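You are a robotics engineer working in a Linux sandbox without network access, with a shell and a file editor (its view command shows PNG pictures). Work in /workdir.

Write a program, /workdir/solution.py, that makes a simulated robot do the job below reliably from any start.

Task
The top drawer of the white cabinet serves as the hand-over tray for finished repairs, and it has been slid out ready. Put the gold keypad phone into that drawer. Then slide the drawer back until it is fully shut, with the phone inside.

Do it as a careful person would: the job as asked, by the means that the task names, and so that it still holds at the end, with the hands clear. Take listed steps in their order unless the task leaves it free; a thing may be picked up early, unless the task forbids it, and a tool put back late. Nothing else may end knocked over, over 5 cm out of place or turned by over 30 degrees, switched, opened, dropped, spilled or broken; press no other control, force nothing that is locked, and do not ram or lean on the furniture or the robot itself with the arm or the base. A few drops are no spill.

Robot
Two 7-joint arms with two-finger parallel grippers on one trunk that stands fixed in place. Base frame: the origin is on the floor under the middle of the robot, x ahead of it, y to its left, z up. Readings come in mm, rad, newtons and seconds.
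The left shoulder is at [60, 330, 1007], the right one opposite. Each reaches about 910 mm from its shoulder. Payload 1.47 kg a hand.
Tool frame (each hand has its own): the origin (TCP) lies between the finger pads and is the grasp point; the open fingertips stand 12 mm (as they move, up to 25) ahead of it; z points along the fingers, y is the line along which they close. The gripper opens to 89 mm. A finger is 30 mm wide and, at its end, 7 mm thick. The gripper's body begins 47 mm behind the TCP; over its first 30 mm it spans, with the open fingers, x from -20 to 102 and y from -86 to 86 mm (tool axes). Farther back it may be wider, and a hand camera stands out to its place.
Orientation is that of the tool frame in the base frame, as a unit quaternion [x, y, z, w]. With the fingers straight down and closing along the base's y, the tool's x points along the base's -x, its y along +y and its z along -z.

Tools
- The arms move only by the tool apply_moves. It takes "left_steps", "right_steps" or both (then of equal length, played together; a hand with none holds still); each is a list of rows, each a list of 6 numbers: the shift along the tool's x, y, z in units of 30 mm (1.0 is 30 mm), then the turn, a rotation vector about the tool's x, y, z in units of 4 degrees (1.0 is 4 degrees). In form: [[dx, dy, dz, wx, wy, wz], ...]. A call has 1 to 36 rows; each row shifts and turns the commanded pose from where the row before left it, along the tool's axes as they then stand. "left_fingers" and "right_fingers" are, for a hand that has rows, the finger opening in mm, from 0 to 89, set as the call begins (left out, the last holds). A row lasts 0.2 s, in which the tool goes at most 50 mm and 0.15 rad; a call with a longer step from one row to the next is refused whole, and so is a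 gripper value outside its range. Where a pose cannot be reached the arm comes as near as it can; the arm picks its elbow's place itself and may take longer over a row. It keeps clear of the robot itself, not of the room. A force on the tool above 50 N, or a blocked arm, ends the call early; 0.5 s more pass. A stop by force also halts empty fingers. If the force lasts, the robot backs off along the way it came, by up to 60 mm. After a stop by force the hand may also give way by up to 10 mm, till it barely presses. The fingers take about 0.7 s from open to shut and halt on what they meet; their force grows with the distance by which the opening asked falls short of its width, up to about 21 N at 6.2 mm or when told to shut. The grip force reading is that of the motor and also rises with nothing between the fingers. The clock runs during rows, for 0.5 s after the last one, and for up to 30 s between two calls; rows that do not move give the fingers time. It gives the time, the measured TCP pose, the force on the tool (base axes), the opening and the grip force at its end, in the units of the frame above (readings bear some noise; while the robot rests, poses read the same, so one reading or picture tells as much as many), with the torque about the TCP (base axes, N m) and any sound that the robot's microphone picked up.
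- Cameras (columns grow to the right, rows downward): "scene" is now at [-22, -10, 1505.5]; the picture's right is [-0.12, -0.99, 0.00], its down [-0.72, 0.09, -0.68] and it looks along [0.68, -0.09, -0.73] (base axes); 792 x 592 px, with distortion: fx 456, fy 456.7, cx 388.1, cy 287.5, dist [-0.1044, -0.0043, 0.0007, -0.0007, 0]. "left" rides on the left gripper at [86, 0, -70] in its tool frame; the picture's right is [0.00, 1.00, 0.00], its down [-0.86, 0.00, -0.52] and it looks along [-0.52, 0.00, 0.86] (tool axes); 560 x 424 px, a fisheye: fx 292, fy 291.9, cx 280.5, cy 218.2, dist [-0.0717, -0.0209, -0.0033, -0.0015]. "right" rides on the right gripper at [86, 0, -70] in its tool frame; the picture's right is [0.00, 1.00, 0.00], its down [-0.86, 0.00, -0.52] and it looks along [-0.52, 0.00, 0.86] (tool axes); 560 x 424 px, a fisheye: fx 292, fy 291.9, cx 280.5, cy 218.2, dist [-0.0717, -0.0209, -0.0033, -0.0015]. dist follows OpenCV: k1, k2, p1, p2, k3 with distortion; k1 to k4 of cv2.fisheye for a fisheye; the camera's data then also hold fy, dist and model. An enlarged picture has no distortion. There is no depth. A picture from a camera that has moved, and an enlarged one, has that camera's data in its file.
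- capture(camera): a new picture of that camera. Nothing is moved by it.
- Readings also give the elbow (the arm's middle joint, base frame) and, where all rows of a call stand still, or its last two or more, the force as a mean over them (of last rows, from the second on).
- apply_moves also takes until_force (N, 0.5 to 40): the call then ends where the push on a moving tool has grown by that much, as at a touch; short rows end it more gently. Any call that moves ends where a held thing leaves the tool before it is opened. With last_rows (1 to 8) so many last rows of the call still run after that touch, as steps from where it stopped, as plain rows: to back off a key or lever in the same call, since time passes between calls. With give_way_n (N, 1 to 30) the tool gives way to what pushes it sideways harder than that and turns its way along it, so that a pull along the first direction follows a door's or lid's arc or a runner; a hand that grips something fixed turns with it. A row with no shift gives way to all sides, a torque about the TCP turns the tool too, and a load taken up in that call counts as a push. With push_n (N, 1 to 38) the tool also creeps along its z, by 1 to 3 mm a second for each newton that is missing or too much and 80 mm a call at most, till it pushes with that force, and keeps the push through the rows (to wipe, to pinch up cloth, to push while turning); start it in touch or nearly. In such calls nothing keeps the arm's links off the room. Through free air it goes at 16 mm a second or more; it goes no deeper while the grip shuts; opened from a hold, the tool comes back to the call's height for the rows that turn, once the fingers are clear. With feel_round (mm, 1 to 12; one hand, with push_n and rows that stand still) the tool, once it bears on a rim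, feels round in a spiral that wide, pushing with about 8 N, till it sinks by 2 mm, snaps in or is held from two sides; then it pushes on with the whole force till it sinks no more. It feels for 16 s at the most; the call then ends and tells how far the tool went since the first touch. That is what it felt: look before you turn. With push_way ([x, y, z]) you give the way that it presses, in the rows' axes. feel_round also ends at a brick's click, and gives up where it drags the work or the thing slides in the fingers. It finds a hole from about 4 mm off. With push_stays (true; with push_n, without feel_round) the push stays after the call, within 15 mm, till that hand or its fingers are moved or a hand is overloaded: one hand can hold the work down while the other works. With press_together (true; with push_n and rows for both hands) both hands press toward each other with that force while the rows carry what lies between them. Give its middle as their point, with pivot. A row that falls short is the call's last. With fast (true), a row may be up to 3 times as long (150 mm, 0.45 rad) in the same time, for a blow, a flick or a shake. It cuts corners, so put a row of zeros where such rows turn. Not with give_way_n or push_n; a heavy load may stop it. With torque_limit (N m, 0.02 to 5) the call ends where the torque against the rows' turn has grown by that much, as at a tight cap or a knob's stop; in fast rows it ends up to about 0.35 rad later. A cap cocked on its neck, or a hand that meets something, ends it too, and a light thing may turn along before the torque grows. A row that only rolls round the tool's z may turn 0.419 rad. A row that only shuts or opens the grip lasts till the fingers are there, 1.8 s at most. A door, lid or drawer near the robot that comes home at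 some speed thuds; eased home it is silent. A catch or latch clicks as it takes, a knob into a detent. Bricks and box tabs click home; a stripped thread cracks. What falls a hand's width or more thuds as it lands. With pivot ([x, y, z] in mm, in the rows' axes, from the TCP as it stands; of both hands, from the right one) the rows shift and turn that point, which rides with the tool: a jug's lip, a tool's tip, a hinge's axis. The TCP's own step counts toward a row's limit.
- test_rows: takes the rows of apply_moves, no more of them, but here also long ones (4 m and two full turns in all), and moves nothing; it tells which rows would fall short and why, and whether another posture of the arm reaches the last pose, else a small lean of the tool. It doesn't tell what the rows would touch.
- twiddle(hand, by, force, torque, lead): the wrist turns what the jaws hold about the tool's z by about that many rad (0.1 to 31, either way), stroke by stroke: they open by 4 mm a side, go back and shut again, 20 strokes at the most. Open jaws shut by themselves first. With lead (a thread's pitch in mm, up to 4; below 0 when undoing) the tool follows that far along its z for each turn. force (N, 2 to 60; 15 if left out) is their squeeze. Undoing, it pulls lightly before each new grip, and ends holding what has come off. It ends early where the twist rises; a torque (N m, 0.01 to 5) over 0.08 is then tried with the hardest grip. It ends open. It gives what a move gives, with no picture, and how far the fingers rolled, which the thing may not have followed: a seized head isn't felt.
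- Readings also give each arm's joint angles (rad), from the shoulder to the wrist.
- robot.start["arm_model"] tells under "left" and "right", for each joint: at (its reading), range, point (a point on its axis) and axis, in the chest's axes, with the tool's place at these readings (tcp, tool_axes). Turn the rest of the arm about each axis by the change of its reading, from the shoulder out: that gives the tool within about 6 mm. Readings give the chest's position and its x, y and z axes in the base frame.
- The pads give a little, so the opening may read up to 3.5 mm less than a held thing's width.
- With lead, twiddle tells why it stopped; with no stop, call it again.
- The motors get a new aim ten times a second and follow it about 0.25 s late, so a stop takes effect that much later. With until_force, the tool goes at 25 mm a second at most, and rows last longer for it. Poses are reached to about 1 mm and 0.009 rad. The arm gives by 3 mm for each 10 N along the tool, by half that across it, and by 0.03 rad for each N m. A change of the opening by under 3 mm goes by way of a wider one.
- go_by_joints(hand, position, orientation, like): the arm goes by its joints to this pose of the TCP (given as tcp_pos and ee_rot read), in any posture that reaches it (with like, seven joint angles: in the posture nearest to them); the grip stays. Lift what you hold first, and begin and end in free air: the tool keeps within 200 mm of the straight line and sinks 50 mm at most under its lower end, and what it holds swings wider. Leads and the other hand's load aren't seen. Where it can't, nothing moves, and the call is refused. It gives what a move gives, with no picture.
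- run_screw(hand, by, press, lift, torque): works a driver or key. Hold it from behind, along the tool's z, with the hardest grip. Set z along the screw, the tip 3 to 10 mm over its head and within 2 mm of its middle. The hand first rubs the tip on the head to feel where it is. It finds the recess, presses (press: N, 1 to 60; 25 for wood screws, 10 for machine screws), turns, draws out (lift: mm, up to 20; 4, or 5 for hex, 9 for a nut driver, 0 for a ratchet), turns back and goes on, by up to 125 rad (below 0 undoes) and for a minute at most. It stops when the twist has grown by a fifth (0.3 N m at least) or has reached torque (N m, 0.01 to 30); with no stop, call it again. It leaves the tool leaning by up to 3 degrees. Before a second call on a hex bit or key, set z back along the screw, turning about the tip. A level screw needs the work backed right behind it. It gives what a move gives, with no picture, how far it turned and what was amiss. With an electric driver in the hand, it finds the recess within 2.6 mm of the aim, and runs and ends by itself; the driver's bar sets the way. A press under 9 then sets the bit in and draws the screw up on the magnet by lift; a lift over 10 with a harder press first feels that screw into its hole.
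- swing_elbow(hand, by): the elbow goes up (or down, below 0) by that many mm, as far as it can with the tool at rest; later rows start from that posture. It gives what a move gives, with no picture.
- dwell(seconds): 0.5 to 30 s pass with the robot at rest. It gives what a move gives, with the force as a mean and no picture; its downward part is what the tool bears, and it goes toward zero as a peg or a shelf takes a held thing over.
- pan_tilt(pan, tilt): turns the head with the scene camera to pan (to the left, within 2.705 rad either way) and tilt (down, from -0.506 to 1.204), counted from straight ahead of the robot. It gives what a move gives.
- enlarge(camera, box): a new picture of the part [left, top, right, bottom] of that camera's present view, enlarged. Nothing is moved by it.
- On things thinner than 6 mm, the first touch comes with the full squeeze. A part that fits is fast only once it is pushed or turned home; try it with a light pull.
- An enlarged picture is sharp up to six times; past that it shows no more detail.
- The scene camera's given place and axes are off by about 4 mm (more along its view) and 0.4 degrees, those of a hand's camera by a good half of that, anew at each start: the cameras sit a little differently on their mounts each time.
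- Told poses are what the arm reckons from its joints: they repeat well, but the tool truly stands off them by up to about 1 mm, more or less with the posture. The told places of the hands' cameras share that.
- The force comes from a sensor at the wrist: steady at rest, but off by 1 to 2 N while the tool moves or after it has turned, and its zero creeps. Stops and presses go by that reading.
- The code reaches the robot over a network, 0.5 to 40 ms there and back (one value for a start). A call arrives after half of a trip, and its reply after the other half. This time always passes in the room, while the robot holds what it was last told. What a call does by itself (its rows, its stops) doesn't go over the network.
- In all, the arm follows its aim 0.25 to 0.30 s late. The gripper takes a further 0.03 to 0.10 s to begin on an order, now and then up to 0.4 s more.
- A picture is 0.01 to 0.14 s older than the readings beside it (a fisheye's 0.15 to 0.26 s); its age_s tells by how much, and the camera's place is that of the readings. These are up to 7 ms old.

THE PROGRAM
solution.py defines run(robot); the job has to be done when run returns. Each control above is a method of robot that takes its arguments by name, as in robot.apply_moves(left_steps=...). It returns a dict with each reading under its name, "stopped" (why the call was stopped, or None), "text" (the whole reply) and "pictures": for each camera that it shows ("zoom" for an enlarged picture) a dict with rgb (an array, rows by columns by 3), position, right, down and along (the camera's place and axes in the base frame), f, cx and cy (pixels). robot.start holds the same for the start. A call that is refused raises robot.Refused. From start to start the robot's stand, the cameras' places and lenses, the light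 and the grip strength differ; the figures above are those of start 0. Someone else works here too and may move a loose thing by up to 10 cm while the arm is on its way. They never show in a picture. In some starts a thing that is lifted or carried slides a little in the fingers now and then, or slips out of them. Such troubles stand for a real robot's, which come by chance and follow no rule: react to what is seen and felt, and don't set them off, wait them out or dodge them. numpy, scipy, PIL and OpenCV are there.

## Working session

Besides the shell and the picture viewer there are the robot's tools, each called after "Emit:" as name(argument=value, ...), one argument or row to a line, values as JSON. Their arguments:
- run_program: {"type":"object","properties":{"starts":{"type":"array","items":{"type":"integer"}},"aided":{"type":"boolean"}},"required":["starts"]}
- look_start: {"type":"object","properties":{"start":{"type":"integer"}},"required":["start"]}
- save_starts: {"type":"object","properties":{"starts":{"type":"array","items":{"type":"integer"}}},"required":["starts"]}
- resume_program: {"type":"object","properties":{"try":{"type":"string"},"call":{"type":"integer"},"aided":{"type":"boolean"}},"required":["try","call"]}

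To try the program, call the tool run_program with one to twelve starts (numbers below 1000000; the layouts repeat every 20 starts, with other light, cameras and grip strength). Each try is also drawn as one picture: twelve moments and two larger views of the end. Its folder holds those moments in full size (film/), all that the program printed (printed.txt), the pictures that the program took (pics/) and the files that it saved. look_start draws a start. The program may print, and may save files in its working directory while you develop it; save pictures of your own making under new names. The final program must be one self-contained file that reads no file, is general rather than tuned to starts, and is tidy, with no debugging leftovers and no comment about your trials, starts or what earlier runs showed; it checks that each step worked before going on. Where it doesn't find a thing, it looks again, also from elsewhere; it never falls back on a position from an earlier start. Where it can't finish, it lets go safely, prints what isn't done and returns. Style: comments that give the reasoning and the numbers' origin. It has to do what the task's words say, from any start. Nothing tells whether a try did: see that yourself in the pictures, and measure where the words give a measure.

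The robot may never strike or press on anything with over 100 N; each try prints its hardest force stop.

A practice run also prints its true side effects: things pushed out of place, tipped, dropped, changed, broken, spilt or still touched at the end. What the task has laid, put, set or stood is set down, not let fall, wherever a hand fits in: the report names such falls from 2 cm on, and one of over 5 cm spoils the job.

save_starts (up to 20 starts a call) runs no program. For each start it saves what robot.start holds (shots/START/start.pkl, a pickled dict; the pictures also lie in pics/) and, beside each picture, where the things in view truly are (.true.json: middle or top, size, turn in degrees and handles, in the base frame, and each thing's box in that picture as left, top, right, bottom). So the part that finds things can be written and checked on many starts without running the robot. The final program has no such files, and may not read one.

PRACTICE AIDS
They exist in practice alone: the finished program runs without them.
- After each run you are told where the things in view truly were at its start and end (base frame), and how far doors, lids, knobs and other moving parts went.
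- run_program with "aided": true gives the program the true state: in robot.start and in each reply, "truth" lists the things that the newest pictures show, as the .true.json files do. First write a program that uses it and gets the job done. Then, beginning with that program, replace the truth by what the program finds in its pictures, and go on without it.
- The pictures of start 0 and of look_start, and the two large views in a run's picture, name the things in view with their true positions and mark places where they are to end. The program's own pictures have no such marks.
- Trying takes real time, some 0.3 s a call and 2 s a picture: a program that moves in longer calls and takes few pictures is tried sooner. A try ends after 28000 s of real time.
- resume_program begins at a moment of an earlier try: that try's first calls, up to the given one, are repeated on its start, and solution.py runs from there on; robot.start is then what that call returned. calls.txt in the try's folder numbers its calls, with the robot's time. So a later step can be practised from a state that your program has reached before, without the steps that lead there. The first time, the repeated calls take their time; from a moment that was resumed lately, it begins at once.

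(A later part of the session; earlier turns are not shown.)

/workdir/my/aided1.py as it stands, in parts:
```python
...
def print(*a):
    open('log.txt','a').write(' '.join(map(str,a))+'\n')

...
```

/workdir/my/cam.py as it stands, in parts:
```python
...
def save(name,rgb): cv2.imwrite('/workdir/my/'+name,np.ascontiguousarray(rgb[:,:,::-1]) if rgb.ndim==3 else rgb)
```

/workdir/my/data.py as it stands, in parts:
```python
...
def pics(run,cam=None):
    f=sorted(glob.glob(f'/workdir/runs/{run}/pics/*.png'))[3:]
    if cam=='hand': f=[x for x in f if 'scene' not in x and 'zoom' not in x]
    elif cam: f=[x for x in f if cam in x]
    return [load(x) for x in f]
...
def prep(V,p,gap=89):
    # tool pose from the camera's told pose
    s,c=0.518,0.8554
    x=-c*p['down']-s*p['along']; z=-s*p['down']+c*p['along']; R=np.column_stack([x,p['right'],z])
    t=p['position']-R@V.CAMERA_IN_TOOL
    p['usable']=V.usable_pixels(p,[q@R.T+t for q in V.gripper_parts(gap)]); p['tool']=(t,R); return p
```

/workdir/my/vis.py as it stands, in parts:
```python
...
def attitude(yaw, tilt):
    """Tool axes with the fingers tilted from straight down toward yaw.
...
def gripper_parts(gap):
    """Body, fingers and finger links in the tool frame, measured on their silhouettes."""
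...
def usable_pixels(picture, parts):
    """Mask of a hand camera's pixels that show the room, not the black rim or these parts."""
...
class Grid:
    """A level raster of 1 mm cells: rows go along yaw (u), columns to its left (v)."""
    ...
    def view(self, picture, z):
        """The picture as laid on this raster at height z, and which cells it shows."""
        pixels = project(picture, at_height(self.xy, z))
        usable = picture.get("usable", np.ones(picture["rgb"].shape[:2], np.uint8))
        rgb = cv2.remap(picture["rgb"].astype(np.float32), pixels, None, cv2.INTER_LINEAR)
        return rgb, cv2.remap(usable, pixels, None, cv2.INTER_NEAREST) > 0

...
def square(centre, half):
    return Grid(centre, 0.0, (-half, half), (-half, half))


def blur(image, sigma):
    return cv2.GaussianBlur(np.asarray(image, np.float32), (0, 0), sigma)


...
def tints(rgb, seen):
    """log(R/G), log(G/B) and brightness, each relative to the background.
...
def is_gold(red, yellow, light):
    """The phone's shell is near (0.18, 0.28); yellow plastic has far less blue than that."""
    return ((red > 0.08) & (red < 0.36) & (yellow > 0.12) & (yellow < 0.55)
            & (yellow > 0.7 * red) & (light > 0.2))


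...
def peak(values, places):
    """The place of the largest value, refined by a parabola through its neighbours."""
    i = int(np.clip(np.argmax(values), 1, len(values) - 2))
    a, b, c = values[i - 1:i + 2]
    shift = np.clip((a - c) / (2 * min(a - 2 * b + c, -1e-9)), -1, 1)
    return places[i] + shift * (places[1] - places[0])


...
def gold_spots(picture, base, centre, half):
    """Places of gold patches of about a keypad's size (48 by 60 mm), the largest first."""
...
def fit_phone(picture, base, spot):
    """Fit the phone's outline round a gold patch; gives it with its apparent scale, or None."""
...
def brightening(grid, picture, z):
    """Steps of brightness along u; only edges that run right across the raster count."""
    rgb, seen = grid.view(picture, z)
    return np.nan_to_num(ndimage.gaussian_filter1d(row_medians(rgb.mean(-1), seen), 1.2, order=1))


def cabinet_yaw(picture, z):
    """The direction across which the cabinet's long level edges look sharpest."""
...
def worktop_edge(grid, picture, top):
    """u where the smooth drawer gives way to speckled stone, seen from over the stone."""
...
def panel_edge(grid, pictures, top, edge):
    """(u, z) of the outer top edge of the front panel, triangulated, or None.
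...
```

```bash
cd /workdir && cat src/p4_job.py
```

```text
# ---------------------------------------------------------------- one arm

class Arm:
    """One arm, moved through poses (TCP place, tool axes) given in the base frame."""

    def __init__(self, robot, name):
        self.robot, self.name, self.reply = robot, name, robot.start
        self.side = 1 if name == "left" else -1
        self.shoulder = (np.array(robot.start["chest position"])
                         + robot.start["arm_model"][name]["point"][0])
        self.camera_error = np.zeros(3)    # of its told place, in the tool frame

    @property
    def pose(self):
        return (np.array(self.reply[self.name + "_tcp_pos"], float),
                Rotation.from_quat(self.reply[self.name + "_ee_rot"]).as_matrix())

    @property
    def gap(self):
        return float(np.clip(self.reply[self.name + "_finger_gap"], 0, 89))

    @property
    def holds_phone(self):
        return abs(self.gap - PHONE_WIDTH) < 5 and self.reply[self.name + "_gripper_force"] > 4

    def rows(self, way, step, turn_step):
        """Straight, evenly turning rows through these poses, in apply_moves' units."""
        rows, here = [], self.pose
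        for end in way:
            turn = Rotation.from_matrix(here[1].T @ end[1]).as_rotvec(degrees=True)
            shift = end[0] - here[0]
            count = int(max(np.linalg.norm(shift) / step, np.linalg.norm(turn) / turn_step)) + 1
            for i in range(count):
                axes = between(here, end, i / count)[1]
                rows.append(np.append(shift @ axes / 30.0, turn / 4.0) / count)
            here = end
        return np.array(rows).tolist()

    def can_follow(self, way):
        reply = self.robot.test_rows(**{self.name + "_steps": self.rows(way, 100.0, 25.0)})
        return "fall short" not in reply["text"]

    def move(self, way, step=35.0, fingers=None, until_force=None):
        """Go through these poses at step mm a row; tells whether a touch ended the move."""
        rows = self.rows(way, step, 6.5)
        options = {} if until_force is None else {"until_force": until_force}
        if fingers is not None:
            options[self.name + "_fingers"] = float(fingers)
        for first in range(0, len(rows), 36):
            options[self.name + "_steps"] = rows[first:first + 36]
            self.reply = self.robot.apply_moves(**options)
            stopped = self.reply["stopped"]
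            if stopped and until_force and "as was asked" in stopped:
                return True
            if stopped:
                raise Trouble(stopped)
        (tcp, axes), (aim, aim_axes) = self.pose, way[-1]
        if np.linalg.norm(tcp - aim) > 8 or Rotation.from_matrix(axes.T @ aim_axes).magnitude() > 0.06:
            raise Trouble(f"the {self.name} hand fell short of its aim")
        return False

    def set_fingers(self, gap):
        self.move([self.pose], fingers=gap)

    def look(self, held=()):
        """A picture from the hand, with the hand itself and what it holds masked out."""
        # A picture is up to 0.26 s older than its told place, so the arm settles first.
        self.reply = self.robot.dwell(seconds=0.5)
        picture = dict(self.robot.capture(camera=self.name)["pictures"][self.name])
        tcp, axes = self.pose
        picture["position"] = np.array(picture["position"], float) - axes @ self.camera_error
        parts = gripper_parts(self.gap) + list(held)
        picture["usable"] = usable_pixels(picture, [part @ axes.T + tcp for part in parts])
        return picture

    def park(self):
        """Wait high in front of the own shoulder, out of the head's view and the other arm's way."""
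        axes = self.pose[1]
        heading = np.degrees(np.arctan2(axes[0, 1], -axes[1, 1]))
        self.move([(self.shoulder + (270, self.side * 20, 100), attitude(heading, 0))])

    def turn_camera_ahead(self):
        """Roll a hand that points down till its camera is on the far side."""
        tcp, axes = self.pose
        if axes[0, 0] > 0:
            return
        for via in (-90 * self.side, 90 * self.side):
            way = [(tcp, attitude(via, 0)), (tcp, attitude(0, 0))]
            if self.can_follow(way):
                self.move(way, fingers=89)
                return
        raise Trouble(f"the {self.name} wrist cannot be turned round")


# ---------------------------------------------------------------- the job

class Job:
    def __init__(self, robot):
        self.robot = robot
        self.arm, self.other = Arm(robot, "left"), Arm(robot, "right")
        self.cabinet = None
        self.floor_space = None
        self.way_in = []           # the poses by which the hand went down into the drawer
        self.picked_at = None      # the pose in which the phone was last lifted
        self.phone_inside = False

    def run(self):
        self.other.park()
        self.arm.park()
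        phone = self.spot_phone()
        if phone.xy[1] < 0:
            self.arm, self.other = self.other, self.arm
        self.arm.turn_camera_ahead()
        self.survey(phone)
        self.stow_phone(phone.xy)
        self.shut_drawer()

    # ---- looking

    def head_pictures(self):
        """The head's present view, then others all over the space before the robot."""
        yield self.robot.capture(camera="scene")["pictures"]["scene"]
        for pan, tilt in ((0.0, 0.7), (0.5, 0.8), (-0.5, 0.8), (0.0, 1.0)):
            self.robot.pan_tilt(pan=pan, tilt=tilt)
            self.robot.dwell(seconds=0.5)
            yield self.robot.capture(camera="scene")["pictures"]["scene"]

    def spot_phone(self):
        for picture in self.head_pictures():
            # A usual working height starts the search; the phone's size gives the true one.
            phone = find_phone_at_any_height(picture, 850.0)
            if phone:
                return phone
        raise PhoneNotFound("the gold keypad phone is nowhere to be seen")

    def survey(self, phone):
        """Measure the cabinet from a row of views on the way out to the phone."""
        arm, tilt, turn = self.arm, 22.0, -50.0 * self.arm.side
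        for shift in ((0, 0, 0), (-40, 40 * arm.side, 20), (30, -30 * arm.side, 40)):
            last = at_height(phone.xy, phone.base + VIEW_HEIGHT) + shift - (60, 0, 0)
            while not within_reach(arm.shoulder, camera_pose(last, 0, tilt)) and last[0] > 500:
                last[0] -= 10
            pictures = []
            for back in (240, 160, 80, 0):
                arm.move([camera_pose(last - (back, 0, 0), 0, tilt)])
                pictures.append(arm.look())
            top = worktop_height(pictures[-2], pictures[-1], phone)
            if top is None:
                continue
            # The opening leaves about 10 mm a side, so the camera's few mm are worth finding.
            arm.move([camera_pose(last, turn, tilt)])
            error = camera_error(pictures[-1], arm.look(), turn, top)
            if error is not None:
                arm.camera_error += at_height(error, 0.0) @ attitude(0, tilt)
                for picture in pictures:
                    picture["position"][:2] -= error
            self.cabinet = measure_cabinet(pictures, top)
            if self.cabinet:
                self.floor_space = drawer_space(pictures, self.cabinet)
                return
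        raise Trouble("no open drawer was found under the worktop")

    def view_of_worktop(self, xy):
        """From nearly above that place or, if it is far, from as near as the arm gets."""
        for back in range(50, 300, 20):
            eye = at_height(xy - level_axes(self.cabinet.yaw)[0] * back, self.cabinet.top + VIEW_HEIGHT)
            pose = camera_pose(eye, self.cabinet.yaw, 20 + back / 8)
            if within_reach(self.arm.shoulder, pose):
                break
        return pose

    def views_of_drawer(self, v):
        """From above the opening, then from over the panel to see in under the worktop."""
        cabinet = self.cabinet
        eyes = (((cabinet.face + cabinet.edge) / 2, VIEW_HEIGHT, 25), (cabinet.face + 20, 210, 35))
        return [camera_pose(cabinet.place(u, v, cabinet.top + height), cabinet.yaw, tilt)
                for u, height, tilt in eyes]

    def search_views(self, expected):
        """First where the phone should be, then round about, then where the head sees it."""
        cabinet = self.cabinet
        u, v = cabinet.local(expected)
        middle = (cabinet.left + cabinet.right) / 2
        for across in (v, middle + 120, middle - 120):
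            worktop = [self.view_of_worktop(cabinet.place(max(u, cabinet.edge + 60), across, 0)[:2])]
            drawer = self.views_of_drawer(across)
            yield from worktop + drawer if u > cabinet.edge else drawer + worktop
        self.arm.park()
        yield self.view_of_worktop(self.spot_phone().xy)

    def locate(self, expected):
        """The phone on the worktop, with the free space round it; None if it is in the drawer."""
        for view in self.search_views(expected):
            if not self.arm.can_follow([view]):
                continue
            self.arm.move([view], fingers=89)
            picture = self.arm.look()
            phone = phone_on_worktop(picture, self.cabinet)
            if phone:
                return phone, worktop_space(picture, phone, self.cabinet)
            if phone_in_drawer(picture, self.cabinet):
                return None
        raise PhoneNotFound("the phone is neither on the worktop nor in the drawer")

    def look_again(self, phone):
        """The phone as seen from close by; it may have been moved while the hand came."""
        picture = self.arm.look()
        now = find_phone(picture, phone.base, phone.xy, 120)
        if now is None:
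            # Glare or the fingers can spoil the outline; the keypad then tells that it is there.
            for spot in gold_spots(picture, phone.base, phone.xy, 120)[:1]:
                depth = rectangle_depth(spot, phone.xy, phone.yaw, PHONE_LENGTH, PHONE_WIDTH)
                if depth.min() > -5:
                    return phone
        else:
            # A phone that lies face down looks alike from both ends.
            turned = wrapped(2 * (now.yaw - phone.yaw)) / 2
            if np.linalg.norm(now.xy - phone.xy) < 8 and abs(turned) < 6:
                return Phone(now.xy, phone.yaw + turned, phone.base)
        raise Trouble("the phone is no longer where it was seen")

    # ---- the phone

    def stow_phone(self, expected):
        """Look, grip and carry, over again after any mishap, till the phone is seen inside."""
        found = self.locate(expected)
        for _ in range(8):
            if found is None:
                break
            phone, space = found
            expected = phone.xy
            try:
                grip = self.take_hold(phone, space)
                expected = None
                if grip.carries:
                    self.carry_into_drawer(grip, space)
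                else:
                    self.draw_into_the_open(grip, phone, space)
            except Trouble as trouble:
                print(f"Looking for the phone again: {trouble}.")
            if expected is None:
                expected = self.arm.pose[0][:2]
            self.withdraw()
            found = self.locate(expected)
        if found is not None:
            raise Trouble("the phone could not be brought into the drawer")
        self.phone_inside = True

    def take_hold(self, phone, space):
        """Shut the fingers on the phone's sides, as low as the surface under it lets them."""
        grip = choose_grip(phone, self.arm.shoulder, space)
        if grip is None:
            if choose_grip(phone, self.other.shoulder, space):
                self.arm.park()
                self.arm, self.other = self.other, self.arm
                self.arm.turn_camera_ahead()
            raise Trouble("the phone is out of that hand's reach")
        arm = self.arm

        # Pause over all neighbours, then just over the phone, and look each time.
        above = raised(grip.pose(phone, grip.opening), NEIGHBOUR_HEIGHT + 10)
        for _ in range(10):
            if not within_reach(arm.shoulder, above):
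                above[0][:2] -= 8 * above[1][:2, 2]
        arm.move([above], fingers=grip.opening)
        phone = self.look_again(phone)
        if arm.move([raised(grip.pose(phone, grip.opening), PHONE_THICK + 10)], until_force=5.0):
            raise Trouble("the hand met something on its way down to the phone")
        phone = self.look_again(phone)

        aim = grip.pose(phone, grip.opening)
        lowest = raised(aim, min(self.cabinet.top - phone.base, 0.0) - 10)
        if not arm.move([lowest], step=3.0, until_force=TOUCH_FORCE):
            raise Trouble("the fingers found no surface beside the phone")
        early = arm.pose[0][2] - aim[0][2]
        if early > 8:
            raise Trouble("a finger came down on something")
        if phone.base == self.cabinet.top:
            # Touch knows the height better than the camera, whose error all heights share.
            self.cabinet.top += early
            self.cabinet.rim += early
        self.look_again(phone)

        # The tips move ahead as they shut; rise by just that much.
        advance = tip_corner(PHONE_WIDTH, grip.tilt)[1] - tip_corner(grip.opening, grip.tilt)[1]
        arm.move([raised(aim, early + advance)])
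        arm.set_fingers(0)
        if not arm.holds_phone:
            arm.set_fingers(grip.opening)
            raise Trouble("the fingers did not shut on the phone's sides")
        self.picked_at = arm.pose
        return grip

    def draw_into_the_open(self, grip, phone, space):
        """Slide an awkwardly placed phone to where it can be gripped at its middle."""
        arm, cabinet = self.arm, self.cabinet
        straight = Grip(0, grip.tilt, grip.back, grip.opening)
        goal = Phone(open_place(phone, space, cabinet), cabinet.yaw - 10 * arm.side, cabinet.top)
        end = straight.pose(goal, PHONE_WIDTH)
        start = raised(arm.pose, 3)
        over = raised(end, start[0][2] - end[0][2])
        arm.move([start] + way_over_worktop(straight, start, over, space, cabinet), step=12.0)
        self.picked_at = end

    def carry_into_drawer(self, grip, space):
        arm, cabinet = self.arm, self.cabinet
        near_v = cabinet.local(arm.pose[0])[1]
        way = way_into_drawer(grip, arm.side, near_v, cabinet, self.floor_space)
        lifted = raised(arm.pose, CARRY_LIFT)
        across = way_over_worktop(grip, lifted, way[0], space, cabinet)
        arm.move([lifted], step=8.0)
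        self.check_hold()
        arm.move(across, step=20.0)
        # If something stops the hand too high, look at the floor anew and shift a little.
        for nudge in (5.0, -5.0, None):
            if self.lower(way):
                arm.set_fingers(RELEASE_GAP)
                return
            self.leave_drawer()
            if nudge is not None:
                self.floor_space = drawer_space(self.floor_pictures(grip), cabinet)
                way = [(tcp + cabinet.place(nudge, 0, 0), axes) for tcp, axes
                       in way_into_drawer(grip, arm.side, near_v, cabinet, self.floor_space)]
                arm.move([raised(way[0], 60), way[0]], step=20.0)
        raise Trouble("the way down into the drawer is blocked")

    def check_hold(self):
        if not self.arm.holds_phone:
            raise Trouble("the phone has slipped out of the fingers")

    def lower(self, way):
        """Go down into the drawer by feel; tells whether the phone has come to rest on its floor."""
        arm = self.arm
        self.check_hold()
        self.way_in = way
        beyond = raised(way[-1], -12)
        touched = arm.move(way[1:-1], until_force=TOUCH_FORCE + 1)
        touched = touched or arm.move([beyond], step=3.0, until_force=TOUCH_FORCE)
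        if touched and 3 < arm.pose[0][2] - way[-1][0][2] < 30:
            # A phone that has tipped in the fingers lands on one end; this push lays it flat.
            touched = arm.move([beyond], step=2.0, until_force=8.0)
        self.check_hold()
        return touched and arm.pose[0][2] - way[-1][0][2] < 14

    def floor_pictures(self, grip):
        """Two views of the drawer's floor, so that the held phone hides no part in both."""
        cabinet, pictures = self.cabinet, []
        self.arm.move([raised(self.arm.pose, 60)], step=20.0)
        for shift in (-90, 90):
            view = self.views_of_drawer((cabinet.left + cabinet.right) / 2 + shift)[1]
            self.arm.move([(view[0] + cabinet.place(70, 0, 0), view[1])], step=20.0)
            pictures.append(self.arm.look(held=[grip.phone_corners(play=6.0)]))
        return pictures

    def leave_drawer(self):
        """Go back up the way the hand came in."""
        height = self.arm.pose[0][2]
        way_out = [pose for pose in reversed(self.way_in) if pose[0][2] > height + 3]
        if way_out:
            self.arm.move(way_out, step=12.0)
        self.way_in = []

    def withdraw(self):
        """Get the hand clear and empty; a phone that it still holds goes back on the worktop."""
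        arm = self.arm
        self.leave_drawer()
        if arm.holds_phone:
            arm.move([raised(self.picked_at, max(arm.pose[0][2] - self.picked_at[0][2], 3))], step=20.0)
            arm.move([raised(self.picked_at, -6)], step=3.0, until_force=TOUCH_FORCE)
            arm.set_fingers(RELEASE_GAP + 5)
        tcp, axes = arm.pose
        rise = self.cabinet.top + NEIGHBOUR_HEIGHT + 50 - tcp[2]
        if rise > 0:
            clear = raised(arm.pose, rise)
            if not within_reach(arm.shoulder, clear):
                clear[0][:2] -= 60 * axes[:2, 2]
            arm.move([raised(arm.pose, min(rise, 20)), clear], step=25.0)

    # ---- the drawer

    def shut_drawer(self):
        """Push the middle of the panel, above the handle, with the shut fingers."""
        arm, cabinet = self.arm, self.cabinet
        middle, home = (cabinet.left + cabinet.right) / 2, cabinet.edge + OVERHANG

        def pushing(u):
            """The pose with the fingertips at u; 28 mm under the rim they miss worktop and handle."""
            return cabinet.place(u - lead, middle, cabinet.rim - 28), axes

        def tips():
            return cabinet.local(arm.pose[0])[0] + lead

        for yaw, tilt in ((0, 70), (0, 58), (-20 * arm.side, 70), (-35 * arm.side, 60)):
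            axes = attitude(cabinet.yaw + yaw, tilt)
            lead = (box((-15, 15), (-7, 7), [tip_ahead(0)]) @ attitude(yaw, tilt)[0]).max()
            ready = pushing(cabinet.face - 25)
            if arm.can_follow([raised(ready, 160), ready, pushing(home + 10)]):
                break
        else:
            raise Trouble("the drawer's front is out of reach")
        arm.move([raised(ready, 160), raised(ready, 65)], fingers=0)
        if arm.move([ready], until_force=6.0):
            raise Trouble("the hand met something in front of the drawer")

        # The runners take about 4 N.  The last 15 mm go slowly, so that it comes home softly.
        arm.move([pushing(home - 15)], step=5.0, until_force=15.0)
        shut = False
        for force in (10.0, 15.0, 20.0, 25.0):
            before = tips()
            stopped = arm.move([pushing(home + 20)], step=2.0, until_force=force)
            # Shut: it is in under the worktop, and a harder push gets it no farther.
            shut = stopped and tips() > home - 6 and tips() - before < 1.5
            if shut:
                break
        if shut:
            # Let go and feel for it again, to know that it has stayed there.
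            end = tips()
            arm.move([pushing(end - 15)], step=5.0)
            arm.move([pushing(end + 5)], step=2.0, until_force=TOUCH_FORCE)
            shut = tips() > end - 3
        arm.move([pushing(max(tips() - 120, cabinet.face - 25))], step=25.0)
        if not shut:
            raise Trouble("the drawer does not go fully home")


def run(robot):
    job = Job(robot)
    try:
        job.run()
        print("Done: the phone lies in the top drawer, and the drawer is shut.")
    except (Trouble, robot.Refused) as trouble:
        undone = "" if job.phone_inside else "the phone is not in the drawer, and "
        print(f"Not done: {undone}the drawer is not shut ({trouble}).")
        try:
            if job.cabinet:
                job.withdraw()
        except (Trouble, robot.Refused) as stuck:
            print(f"The hand could not be taken clear ({stuck}).")
```

```bash
cd /workdir && cat my/cam.py my/data.py my/mont.py; ls runs runs/006_start0 runs/006_start0/pics; cut -c1-220 runs/006_start0/log.txt | head -40
```

```text
import numpy as np, cv2, pickle, json
def K(p): return np.array([[p['f'],0,p['cx']],[0,p.get('fy',p['f']),p['cy']],[0,0,1.]])
def Rm(p): return np.array([p['right'],p['down'],p['along']],float)
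def project(p,P):
    P=np.asarray(P,float); sh=P.shape[:-1]
    c=(P.reshape(-1,3)-np.asarray(p['position']))@Rm(p).T
    d=p.get('dist'); m=p.get('model')
    if m=='fisheye':
        r=np.hypot(c[:,0],c[:,1])+1e-9; th=np.arctan2(r,c[:,2])
        td=th*(1+d[0]*th**2+d[1]*th**4+d[2]*th**6+d[3]*th**8)
        x,y=c[:,0]/r*td,c[:,1]/r*td
    else:
        x,y=c[:,0]/c[:,2],c[:,1]/c[:,2]
        if d is not None:
            r2=x*x+y*y; k=1+d[0]*r2+d[1]*r2**2+d[4]*r2**3
            x,y=x*k+2*d[2]*x*y+d[3]*(r2+2*x*x),y*k+d[2]*(r2+2*y*y)+2*d[3]*x*y
    return np.stack([x*p['f']+p['cx'],y*p.get('fy',p['f'])+p['cy']],-1).reshape(sh+(2,))
def rays(p,uv):
    uv=np.asarray(uv,float).reshape(-1,1,2)
    if p.get('model')=='fisheye': n=cv2.fisheye.undistortPoints(uv,K(p),np.array(p['dist'],float))
    else: n=cv2.undistortPoints(uv,K(p),np.array(p['dist'],float) if p.get('dist') is not None else None)
    n=np.c_[n.reshape(-1,2),np.ones(len(uv))]@Rm(p)
    return n/np.linalg.norm(n,axis=1)[:,None]
def onz(p,uv,z):
    r=rays(p,uv); o=np.asarray(p['position']); return o+r*((z-o[2])/r[:,2])[:,None]
def tri(obs):
    A=np.zeros((3,3));b=np.zeros(3)
    for p,uv in obs:
        r=rays(p,uv)[0];M=np.eye(3)-np.outer(r,r);A+=M;b+=M@np.asarray(p['position'])
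    X=np.linalg.solve(A,b)
    return X,[np.round(project(p,X)-uv,1).tolist() for p,uv in obs]
def start(s): return pickle.load(open(f'/workdir/shots/{s}/start.pkl','rb'))
def truth(s): return {x['name']:x for x in json.load(open(f'/workdir/shots/{s}/pics/000_scene.true.json'))['things']}
def load(path):
    p=json.load(open(path.replace('.png','.json')))
    for k in ('position','right','down','along'): p[k]=np.array(p[k])
    p['rgb']=cv2.imread(path)[:,:,::-1].copy(); return p
def save(name,rgb): cv2.imwrite('/workdir/my/'+name,np.ascontiguousarray(rgb[:,:,::-1]) if rgb.ndim==3 else rgb)
from cam import *
import glob
RUNS=['004_start0','004_start1']+[f'005_start{s}' for s in (2,3,4,5,6,7,8,9,10,13,15,19)]
def pics(run,cam=None):
    f=sorted(glob.glob(f'/workdir/runs/{run}/pics/*.png'))[3:]
    if cam=='hand': f=[x for x in f if 'scene' not in x and 'zoom' not in x]
    elif cam: f=[x for x in f if cam in x]
    return [load(x) for x in f]
def num(run): return int(run.split('start')[1])
def off(run): return np.array(truth(num(run)%20)['gold keypad phone']['centre'])-[788,10,876]
def prep(V,p,gap=89):
    # tool pose from the camera's told pose
    s,c=0.518,0.8554
    x=-c*p['down']-s*p['along']; z=-s*p['down']+c*p['along']; R=np.column_stack([x,p['right'],z])
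    t=p['position']-R@V.CAMERA_IN_TOOL
    p['usable']=V.usable_pixels(p,[q@R.T+t for q in V.gripper_parts(gap)]); p['tool']=(t,R); return p
import sys,glob
from cam import *
def mont(files,name,cols=4,w=420):
    im=[]
    for f in files:
        a=cv2.imread(f) if isinstance(f,str) else np.ascontiguousarray(f[:,:,::-1])
        a=cv2.resize(a,(w,int(w*.757)),interpolation=cv2.INTER_AREA)
        if isinstance(f,str): cv2.putText(a,f.split('/')[-3][-9:]+' '+f.split('/')[-1][:-4],(3,14),0,.45,(0,255,255),1)
        im.append(a)
    while len(im)%cols: im.append(im[0]*0)
    cv2.imwrite('/workdir/my/'+name,np.vstack([np.hstack(im[i:i+cols]) for i in range(0,len(im),cols)]))
if __name__=='__main__':
    f=sorted(glob.glob(f'/workdir/runs/{sys.argv[1]}/pics/*.png'))
    mont(f[int(sys.argv[2]):int(sys.argv[3]) if len(sys.argv)>3 else None],'a.png')
runs:
002_start0
003_start0
004_start0
004_start1
004_start5
005_start10
005_start13
005_start15
005_start19
005_start2
005_start3
005_start4
005_start5
005_start6
005_start7
005_start8
005_start9
006_start0
006_start13
006_start9

runs/006_start0:
calls.txt
film
film.png
log.txt
pics
printed.txt
solution.py

runs/006_start0/pics:
000_left.json
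000_left.png
000_right.json
000_right.png
000_scene.json
000_scene.png
003_scene.json
003_scene.png
009_left.json
009_left.png
013_left.json
013_left.png
016_left.json
016_left.png
020_left.json
020_left.png
023_left.json
023_left.png
027_left.json
027_left.png
030_left.json
030_left.png
033_left.json
033_left.png
037_left.json
037_left.png
040_left.json
040_left.png
044_left.json
044_left.png
047_left.json
047_left.png
mv r 2.2 [ 329.9 -350.  1107.1] -> [329.9, -350.6, 1107.2] {}  gap 88.7 F [0.2, 0.0, -0.3] el [-68.0, -451.0, 1247.1]  
mv l 3.7 [ 329.9  350.  1107.1] -> [329.3, 349.9, 1106.7] {}  gap 88.7 F [-0.1, -0.1, -0.2] el [2.9, 557.8, 1190.2]  
find_phone_at_any_height Phone(xy=array([917.3,  15.7]), yaw=(-0.032025121485184965), base=(772.3724616107113), score=(0.80071175))
mv l 10.2 [ 329.3  349.9 1106.7] -> [329.7, 350.2, 1107.1] {'fingers': 89}  gap 88.7 F [-0.7, 1.2, -1.1] el [-83.0, 378.0, 1264.0]  
mv l 14.1 [523.7  15.7 935.3] -> [525.2, 17.2, 935.2] {}  gap 88.7 F [-0.7, 1.1, -0.7] el [141.9, 281.0, 1288.9]  
mv l 17.0 [603.7  15.7 935.3] -> [603.3, 15.0, 934.2] {}  gap 88.7 F [-1.2, 1.5, -1.2] el [196.1, 265.0, 1263.9]  
mv l 19.3 [683.7  15.7 935.3] -> [684.2, 15.0, 934.8] {}  gap 88.7 F [-1.0, 1.3, -1.0] el [250.9, 249.0, 1220.1]  
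mv l 21.6 [763.7  15.7 935.3] -> [763.7, 15.6, 934.5] {}  gap 88.7 F [-0.6, 1.5, -1.3] el [303.9, 225.1, 1140.9]  
worktop_height None
mv l 25.1 [523.7  55.7 955.3] -> [523.9, 54.6, 956.1] {}  gap 88.7 F [-0.8, 1.8, -1.0] el [117.0, 296.0, 1297.1]  
mv l 27.3 [603.7  55.7 955.3] -> [603.7, 56.0, 955.6] {}  gap 88.7 F [-0.5, 1.3, -0.3] el [176.0, 281.0, 1277.1]  
mv l 29.4 [683.7  55.7 955.3] -> [684.1, 55.4, 954.8] {}  gap 88.7 F [-0.6, 1.3, -0.5] el [236.1, 265.0, 1237.9]  
mv l 31.6 [763.7  55.7 955.3] -> [763.6, 54.4, 955.2] {}  gap 88.7 F [-0.6, 1.4, -0.5] el [294.1, 244.8, 1169.8]  
worktop_height None
mv l 35.3 [503.7 -14.3 975.3] -> [504.4, -15.1, 976.8] {}  gap 88.7 F [-0.6, 1.4, -0.4] el [129.0, 278.1, 1292.0]  
mv l 37.6 [583.7 -14.3 975.3] -> [583.7, -14.3, 974.8] {}  gap 88.7 F [-0.9, 1.5, -0.9] el [182.0, 257.9, 1269.1]  
mv l 39.9 [663.7 -14.3 975.3] -> [664.3, -14.8, 975.3] {}  gap 88.7 F [-0.8, 1.5, -0.8] el [234.8, 238.0, 1228.9]  
mv l 42.3 [743.7 -14.3 975.3] -> [743.6, -14.4, 975.0] {}  gap 88.7 F [-0.5, 1.5, -0.9] el [294.0, 208.9, 1145.8]  
worktop_height None
```

View /workdir/runs/006_start0/pics/003_scene.png

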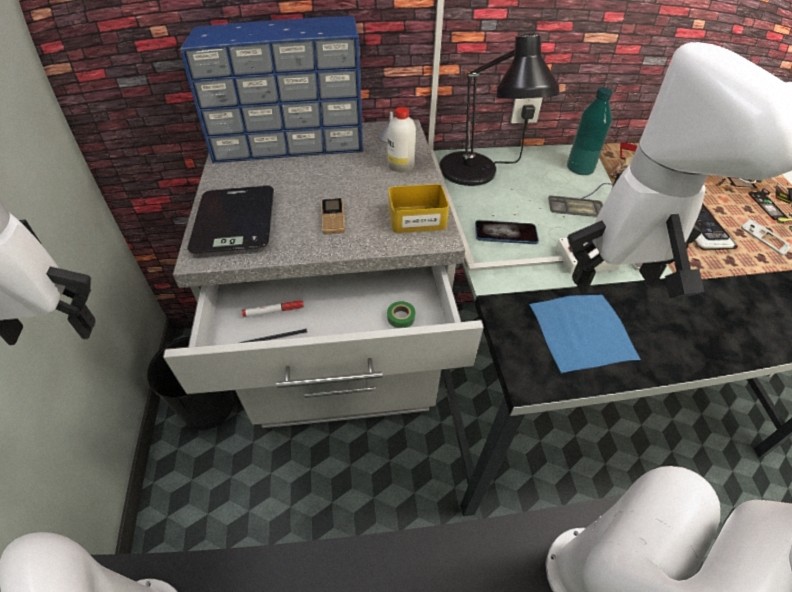

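```bash
cd /workdir && grep -v '^mv' runs/006_start9/log.txt | cut -c1-220 | head; echo; cut -c1-200 runs/006_start13/log.txt | head -36; cd my; python3 mont.py 006_start13 3 15
```

```text
find_phone_at_any_height Phone(xy=array([901.8,   8.3]), yaw=(0.36070049356851536), base=(773.2681012664241), score=(0.7698489))
worktop_height None
worktop_height None
worktop_height None

mv r 2.0 [ 329.9 -350.2 1106.9] -> [329.6, -350.9, 1106.7] {}  gap 88.8 F [0.3, -0.4, -0.4] el [-53.0, -485.0, 1234.1]  
mv l 4.0 [ 329.9  349.8 1106.9] -> [329.7, 350.5, 1107.4] {}  gap 88.8 F [0.6, 0.3, 0.1] el [-74.0, 434.1, 1251.9]  
find_phone_at_any_height Phone(xy=array([777.7, -36.6]), yaw=(-0.3198982583898317), base=(836.5348699938992), score=(0.751702))
mv r 10.5 [ 329.6 -350.9 1106.7] -> [330.4, -349.8, 1106.6] {'fingers': 89}  gap 88.8 F [0.9, -0.8, 0.4] el [-85.1, -312.9, 1265.9]  
mv r 13.1 [424.2 -36.6 999.4] -> [423.0, -36.0, 1000.2] {}  gap 88.8 F [1.6, 0.3, 0.5] el [1.0, -284.1, 1295.1]  
mv r 15.4 [504.2 -36.6 999.4] -> [504.4, -36.0, 999.7] {}  gap 88.8 F [0.9, -0.1, 0.7] el [91.9, -296.0, 1301.0]  
mv r 18.5 [584.2 -36.6 999.4] -> [584.0, -36.2, 999.7] {}  gap 88.8 F [1.0, -0.6, 0.6] el [181.9, -312.0, 1278.1]  
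mv r 20.9 [664.2 -36.6 999.4] -> [663.7, -36.9, 999.5] {}  gap 88.8 F [1.1, -0.9, 0.0] el [247.2, -307.8, 1237.0]  
worktop_height 870.2060613176054
mv r 24.8 [683.3 -77.6 999.4] -> [683.5, -77.8, 999.3] {}  gap 88.8 F [1.3, -0.6, 0.0] el [269.9, -376.0, 1213.1]  
camera_error [ 3.5 -1.3]
measure_cabinet None
mv r 29.6 [ 384.2  -76.6 1019.4] -> [384.2, -76.2, 1017.9] {}  gap 88.8 F [1.1, -0.8, 0.2] el [77.0, -439.9, 1283.1]  
mv r 32.6 [ 464.2  -76.6 1019.4] -> [464.6, -77.7, 1018.8] {}  gap 88.8 F [0.8, -0.5, 0.2] el [92.9, -388.0, 1296.9]  
mv r 35.7 [ 544.2  -76.6 1019.4] -> [544.3, -76.4, 1019.1] {}  gap 88.8 F [1.1, -0.5, 0.7] el [104.9, -305.0, 1300.0]  
mv r 38.8 [ 624.2  -76.6 1019.4] -> [623.5, -76.6, 1019.4] {}  gap 88.8 F [1.1, -0.4, 0.2] el [138.1, -219.1, 1271.9]  
worktop_height 870.1026587714422
mv r 43.4 [ 643.3 -117.6 1019.4] -> [643.6, -117.7, 1019.4] {}  gap 88.8 F [0.9, -0.2, 0.2] el [168.1, -251.8, 1273.1]  
camera_error [ 0.  -0.3]
measure_cabinet Cabinet(yaw=(0.016880929470062256), top=(870.1026587714422), edge=(597.0129492217072), face=(428.0722054739335), rim=(833.1940332934703), right=(-303.9713181436971), left=(281.02868185
mv r 47.2 [ 681.6  -36.6 1029.3] -> [682.1, -37.1, 1029.0] {'fingers': 89}  gap 88.8 F [1.1, -0.5, 0.3] el [176.1, -173.1, 1230.8]  
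find_phone Phone(xy=array([736.9, -40.7]), yaw=(358.885534078019), base=(870.1026587714422), score=(0.8189714))
choose_grip Grip(turn=0, tilt=40, back=0, opening=68)
mv r 49.6 [733.7 -40.6 969.3] -> [733.5, -41.2, 969.5] {'fingers': 68}  gap 68.0 F [1.0, -0.3, -0.1] el [190.1, -145.1, 1199.9]  
find_phone Phone(xy=array([753.4, -40.5]), yaw=(360.4576991552497), base=(870.1026587714422), score=(0.6302162))
mv r 51.6 [733.1 -40.8 985.1] -> [733.8, -40.7, 985.8] {'step': 25.0}  gap 68.0 F [1.1, -0.1, 0.4] el [188.0, -146.8, 1204.1]  
mv r 53.0 [ 640.7  -40.7 1029.3] -> [640.1, -40.1, 1028.9] {'fingers': 89}  gap 88.8 F [1.3, 0.0, 0.1] el [138.8, -186.1, 1255.1]  
find_phone Phone(xy=array([735.7, -40. ]), yaw=(360.89193359648095), base=(870.1026587714422), score=(0.8448407))
choose_grip Grip(turn=0, tilt=40, back=0, opening=68)
mv r 55.6 [732.5 -40.1 969.3] -> [732.6, -39.7, 970.0] {'fingers': 68}  gap 68.0 F [1.4, -0.1, 0.2] el [189.0, -145.1, 1201.0]  
find_phone Phone(xy=array([752.3, -41.4]), yaw=(358.5881464983299), base=(870.1026587714422), score=(0.626997))
mv r 57.6 [732.5 -39.8 985.1] -> [733.2, -39.9, 984.9] {'step': 25.0}  gap 68.0 F [1.5, -0.3, 0.5] el [189.0, -151.9, 1208.0]  
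mv r 59.2 [ 639.6  -40.1 1029.3] -> [639.5, -41.0, 1029.6] {'fingers': 89}  gap 88.8 F [1.3, 0.1, 0.3] el [137.1, -185.8, 1256.0]  
find_phone Phone(xy=array([737. , -40.2]), yaw=(359.6593546443232), base=(870.1026587714422), score=(0.83160263))
choose_grip Grip(turn=0, tilt=40, back=0, opening=68)
mv r 61.8 [733.8 -40.1 969.3] -> [734.0, -40.4, 969.2] {'fingers': 68}  gap 68.0 F [1.5, 0.2, 0.3] el [190.9, -146.0, 1201.1]  
```

View /workdir/my/a.png

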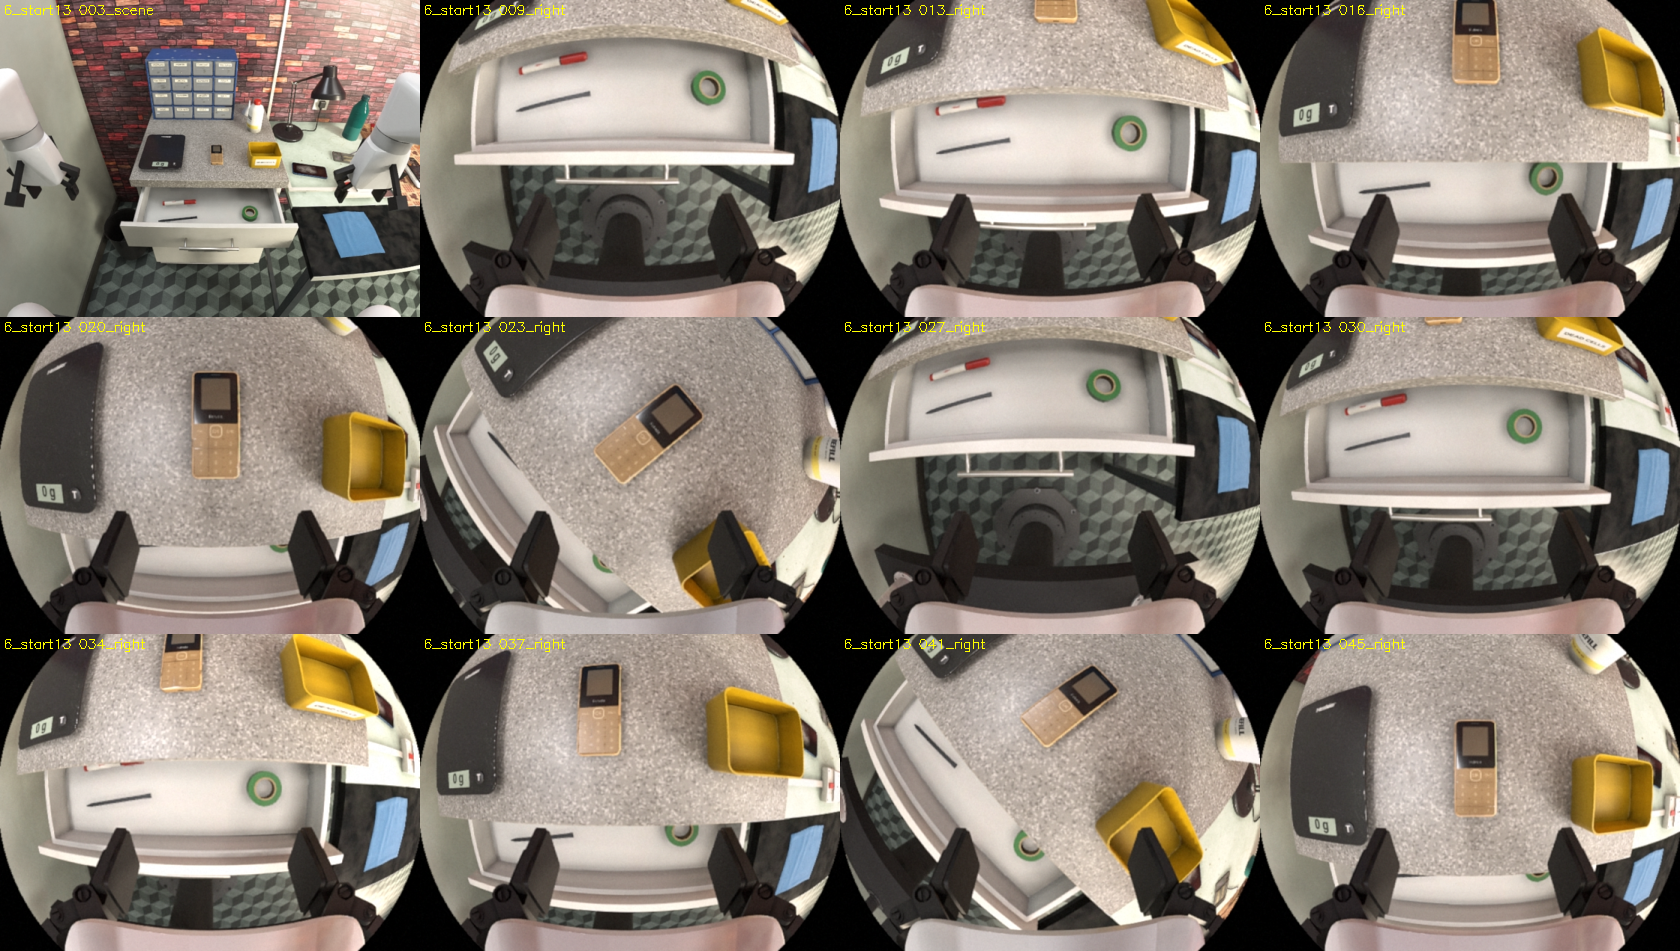

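```bash
cd /workdir/my && ls ../runs/006_start13/pics/*.png | sed -n 15,20p; cat > t3.py <<'E'
from data import *
import vis as V
P=pics('006_start13','hand')
p=prep(V,P[11],68)
g=V.square((738,-40),135)
rgb,seen=g.view(p,882)
red,yellow,light=V.tints(V.blur(rgb,.7),seen)
body = np.maximum(np.clip((red + yellow - 0.12) / 0.22, 0, 1), np.clip((0.36 - light) / 0.12, 0, 1))
gold=V.is_gold(red,yellow,light)
ims=[rgb*seen[...,None],np.repeat(body[...,None]*255,3,2)*seen[...,None],np.repeat(gold[...,None]*255,3,2)]
im=np.hstack([cv2.resize(np.clip(i[::-1,::-1],0,255).astype(np.uint8),(424,424)) for i in ims]+[p['rgb']])
save('a.png',im)
for s in V.gold_spots(p,870,(738,-40),120): print(len(s),cv2.minAreaRect(s.astype(np.float32)),V.fit_phone(p,870,s))
E
python3 t3.py
```

```text
../runs/006_start13/pics/045_right.png
../runs/006_start13/pics/049_right.png
../runs/006_start13/pics/054_right.png
../runs/006_start13/pics/058_right.png
../runs/006_start13/pics/063_right.png
../runs/006_start13/pics/067_right.png
2472 ((714.5, -42.0), (48.0, 53.0), 90.0) (Phone(xy=array([739.52439799, -42.14414256]), yaw=np.float64(360.3903169425032), base=870, score=np.float32(0.76860577)), np.float64(1.013581770971179))
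```

View /workdir/my/a.png

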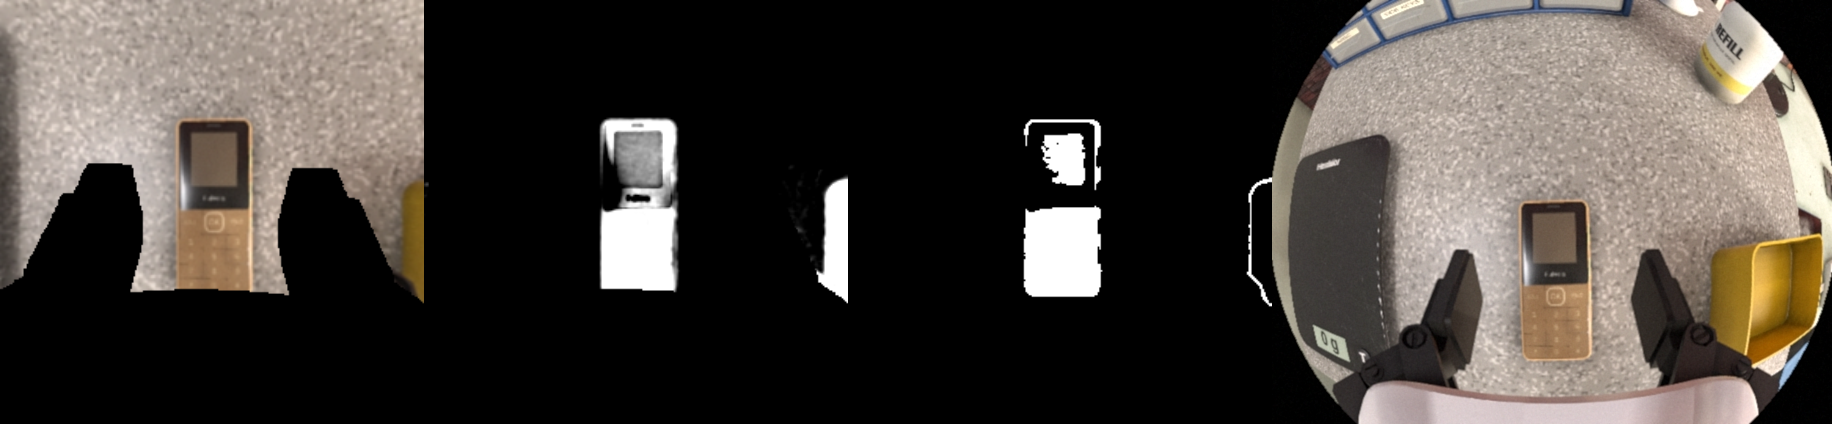

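```bash
cd /workdir/my && cat > t3.py <<'E'
from data import *
import vis as V
np.set_printoptions(precision=1,suppress=True)
P=pics('006_start13','hand')
err=np.array([3.5,-1.5,0])@V.attitude(0,22)
def fix(p,gap=89):
    prep(V,p,gap); t,R=p['tool']; p['position']=p['position']-R@err
    p['usable']=V.usable_pixels(p,[q@R.T+t for q in V.gripper_parts(gap)]); return p
p=fix(P[11],68)
g=V.square((738,-40),135)
rgb,seen=g.view(p,882)
red,yellow,light=V.tints(V.blur(rgb,.7),seen)
body = np.maximum(np.clip((red + yellow - 0.12) / 0.22, 0, 1), np.clip((0.36 - light) / 0.12, 0, 1))
gold=V.is_gold(red,yellow,light)
ims=[rgb*seen[...,None],np.repeat(body[...,None]*255,3,2)*seen[...,None]]
im=np.hstack([cv2.resize(np.clip(i[::-1,::-1],0,255).astype(np.uint8),(424,424)) for i in ims]+[(p['rgb']*(.5+.5*p['usable'][...,None])).astype(np.uint8)])
for s in V.gold_spots(p,870,(738,-40),120): print(len(s),cv2.minAreaRect(s.astype(np.float32)),V.fit_phone(p,870,s))
Q=[fix(q) for q in P[:10]]
rows=[]
for z in (827,833):
  g=V.Grid((0,0),0,(390,640),(-80,80))
  rows.append(np.hstack([g.view(q,z)[0][::-1,::-1] for q in Q[:4]+Q[5:9]]))
b=np.vstack(rows).astype(np.uint8); b=cv2.resize(b,(im.shape[1],1000))
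save('a.png',np.vstack([im,b]))
for S in (Q[:4],Q[5:9]):
    grid=V.Grid((0,0),0,(280,760),(-260,180))
    e=[V.worktop_edge(grid,q,870) for q in S]; print(e, V.panel_edge(grid,S,870,598), V.cabinet_yaw(S[1],830))
    for q in S:
        st=V.brightening(grid,q,830); pk=[i for i in range(1,len(st)-1) if abs(st[i])>4 and abs(st[i])>=abs(st[i-1]) and abs(st[i])>abs(st[i+1])]
        print(q['position'],[(round(V.peak(np.abs(st[i-1:i+2]),grid.u[i-1:i+2]),1).item(),int(st[i])) for i in pk])
E
python3 t3.py
```

```text
2045 ((715.0, -40.5), (47.0, 44.0), 90.0) (Phone(xy=array([748.3, -40.6]), yaw=np.float64(360.44732088928595), base=870, score=np.float32(0.66932034)), np.float64(1.0066195844920627))
[np.float64(364.94043362140656), np.float64(530.5709882080555), np.float64(597.1507392376661), np.float64(598.404169023037)] None 0.04843784496188164
[ 471.6  -35.  1098.9] [(402.5, 10), (410.8, -8), (427.3, 35), (444.9, -19), (458.6, -9), (469.1, 4), (553.0, -4), (598.2, 11), (618.2, 7), (622.5, -4), (696.6, -8)]
[ 552.9  -34.9 1097.5] [(419.3, 38), (424.0, -24), (429.2, 31), (446.1, -24), (456.9, 9), (467.6, -10), (484.2, 5), (491.7, 5), (597.8, 7), (715.6, -4)]
[ 633.6  -33.7 1097.3] [(466.9, 14), (477.1, -9), (507.8, 9), (694.2, -4)]
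[ 712.4  -35.5 1098. ] [(578.6, -9)]
[np.float64(281.73812276124954), np.float64(510.1108563914895), np.float64(596.7407412230968), np.float64(597.0466256402433)] (np.float64(428.0005516457452), np.float64(832.9439685326375)) 0.0131942518055439
[ 432.6  -74.9 1116.5] [(394.2, 11), (403.2, -8), (427.3, 34), (444.5, -16), (598.9, 7), (623.2, 6), (627.9, -4)]
[ 513.8  -76.  1117. ] [(408.7, 12), (419.7, -6), (428.3, 36), (445.9, -23), (453.3, 5), (463.3, -8), (474.9, 6), (598.5, 7), (610.8, 5), (721.4, -4)]
[ 592.7  -74.4 1117.2] [(425.7, 35), (430.6, 5), (447.1, -25), (460.6, 12), (471.4, -10), (494.5, 11), (500.2, 4)]
[ 673.1  -74.7 1117.1] [(479.7, -8), (515.5, 9), (585.4, -8), (749.1, -5)]
```

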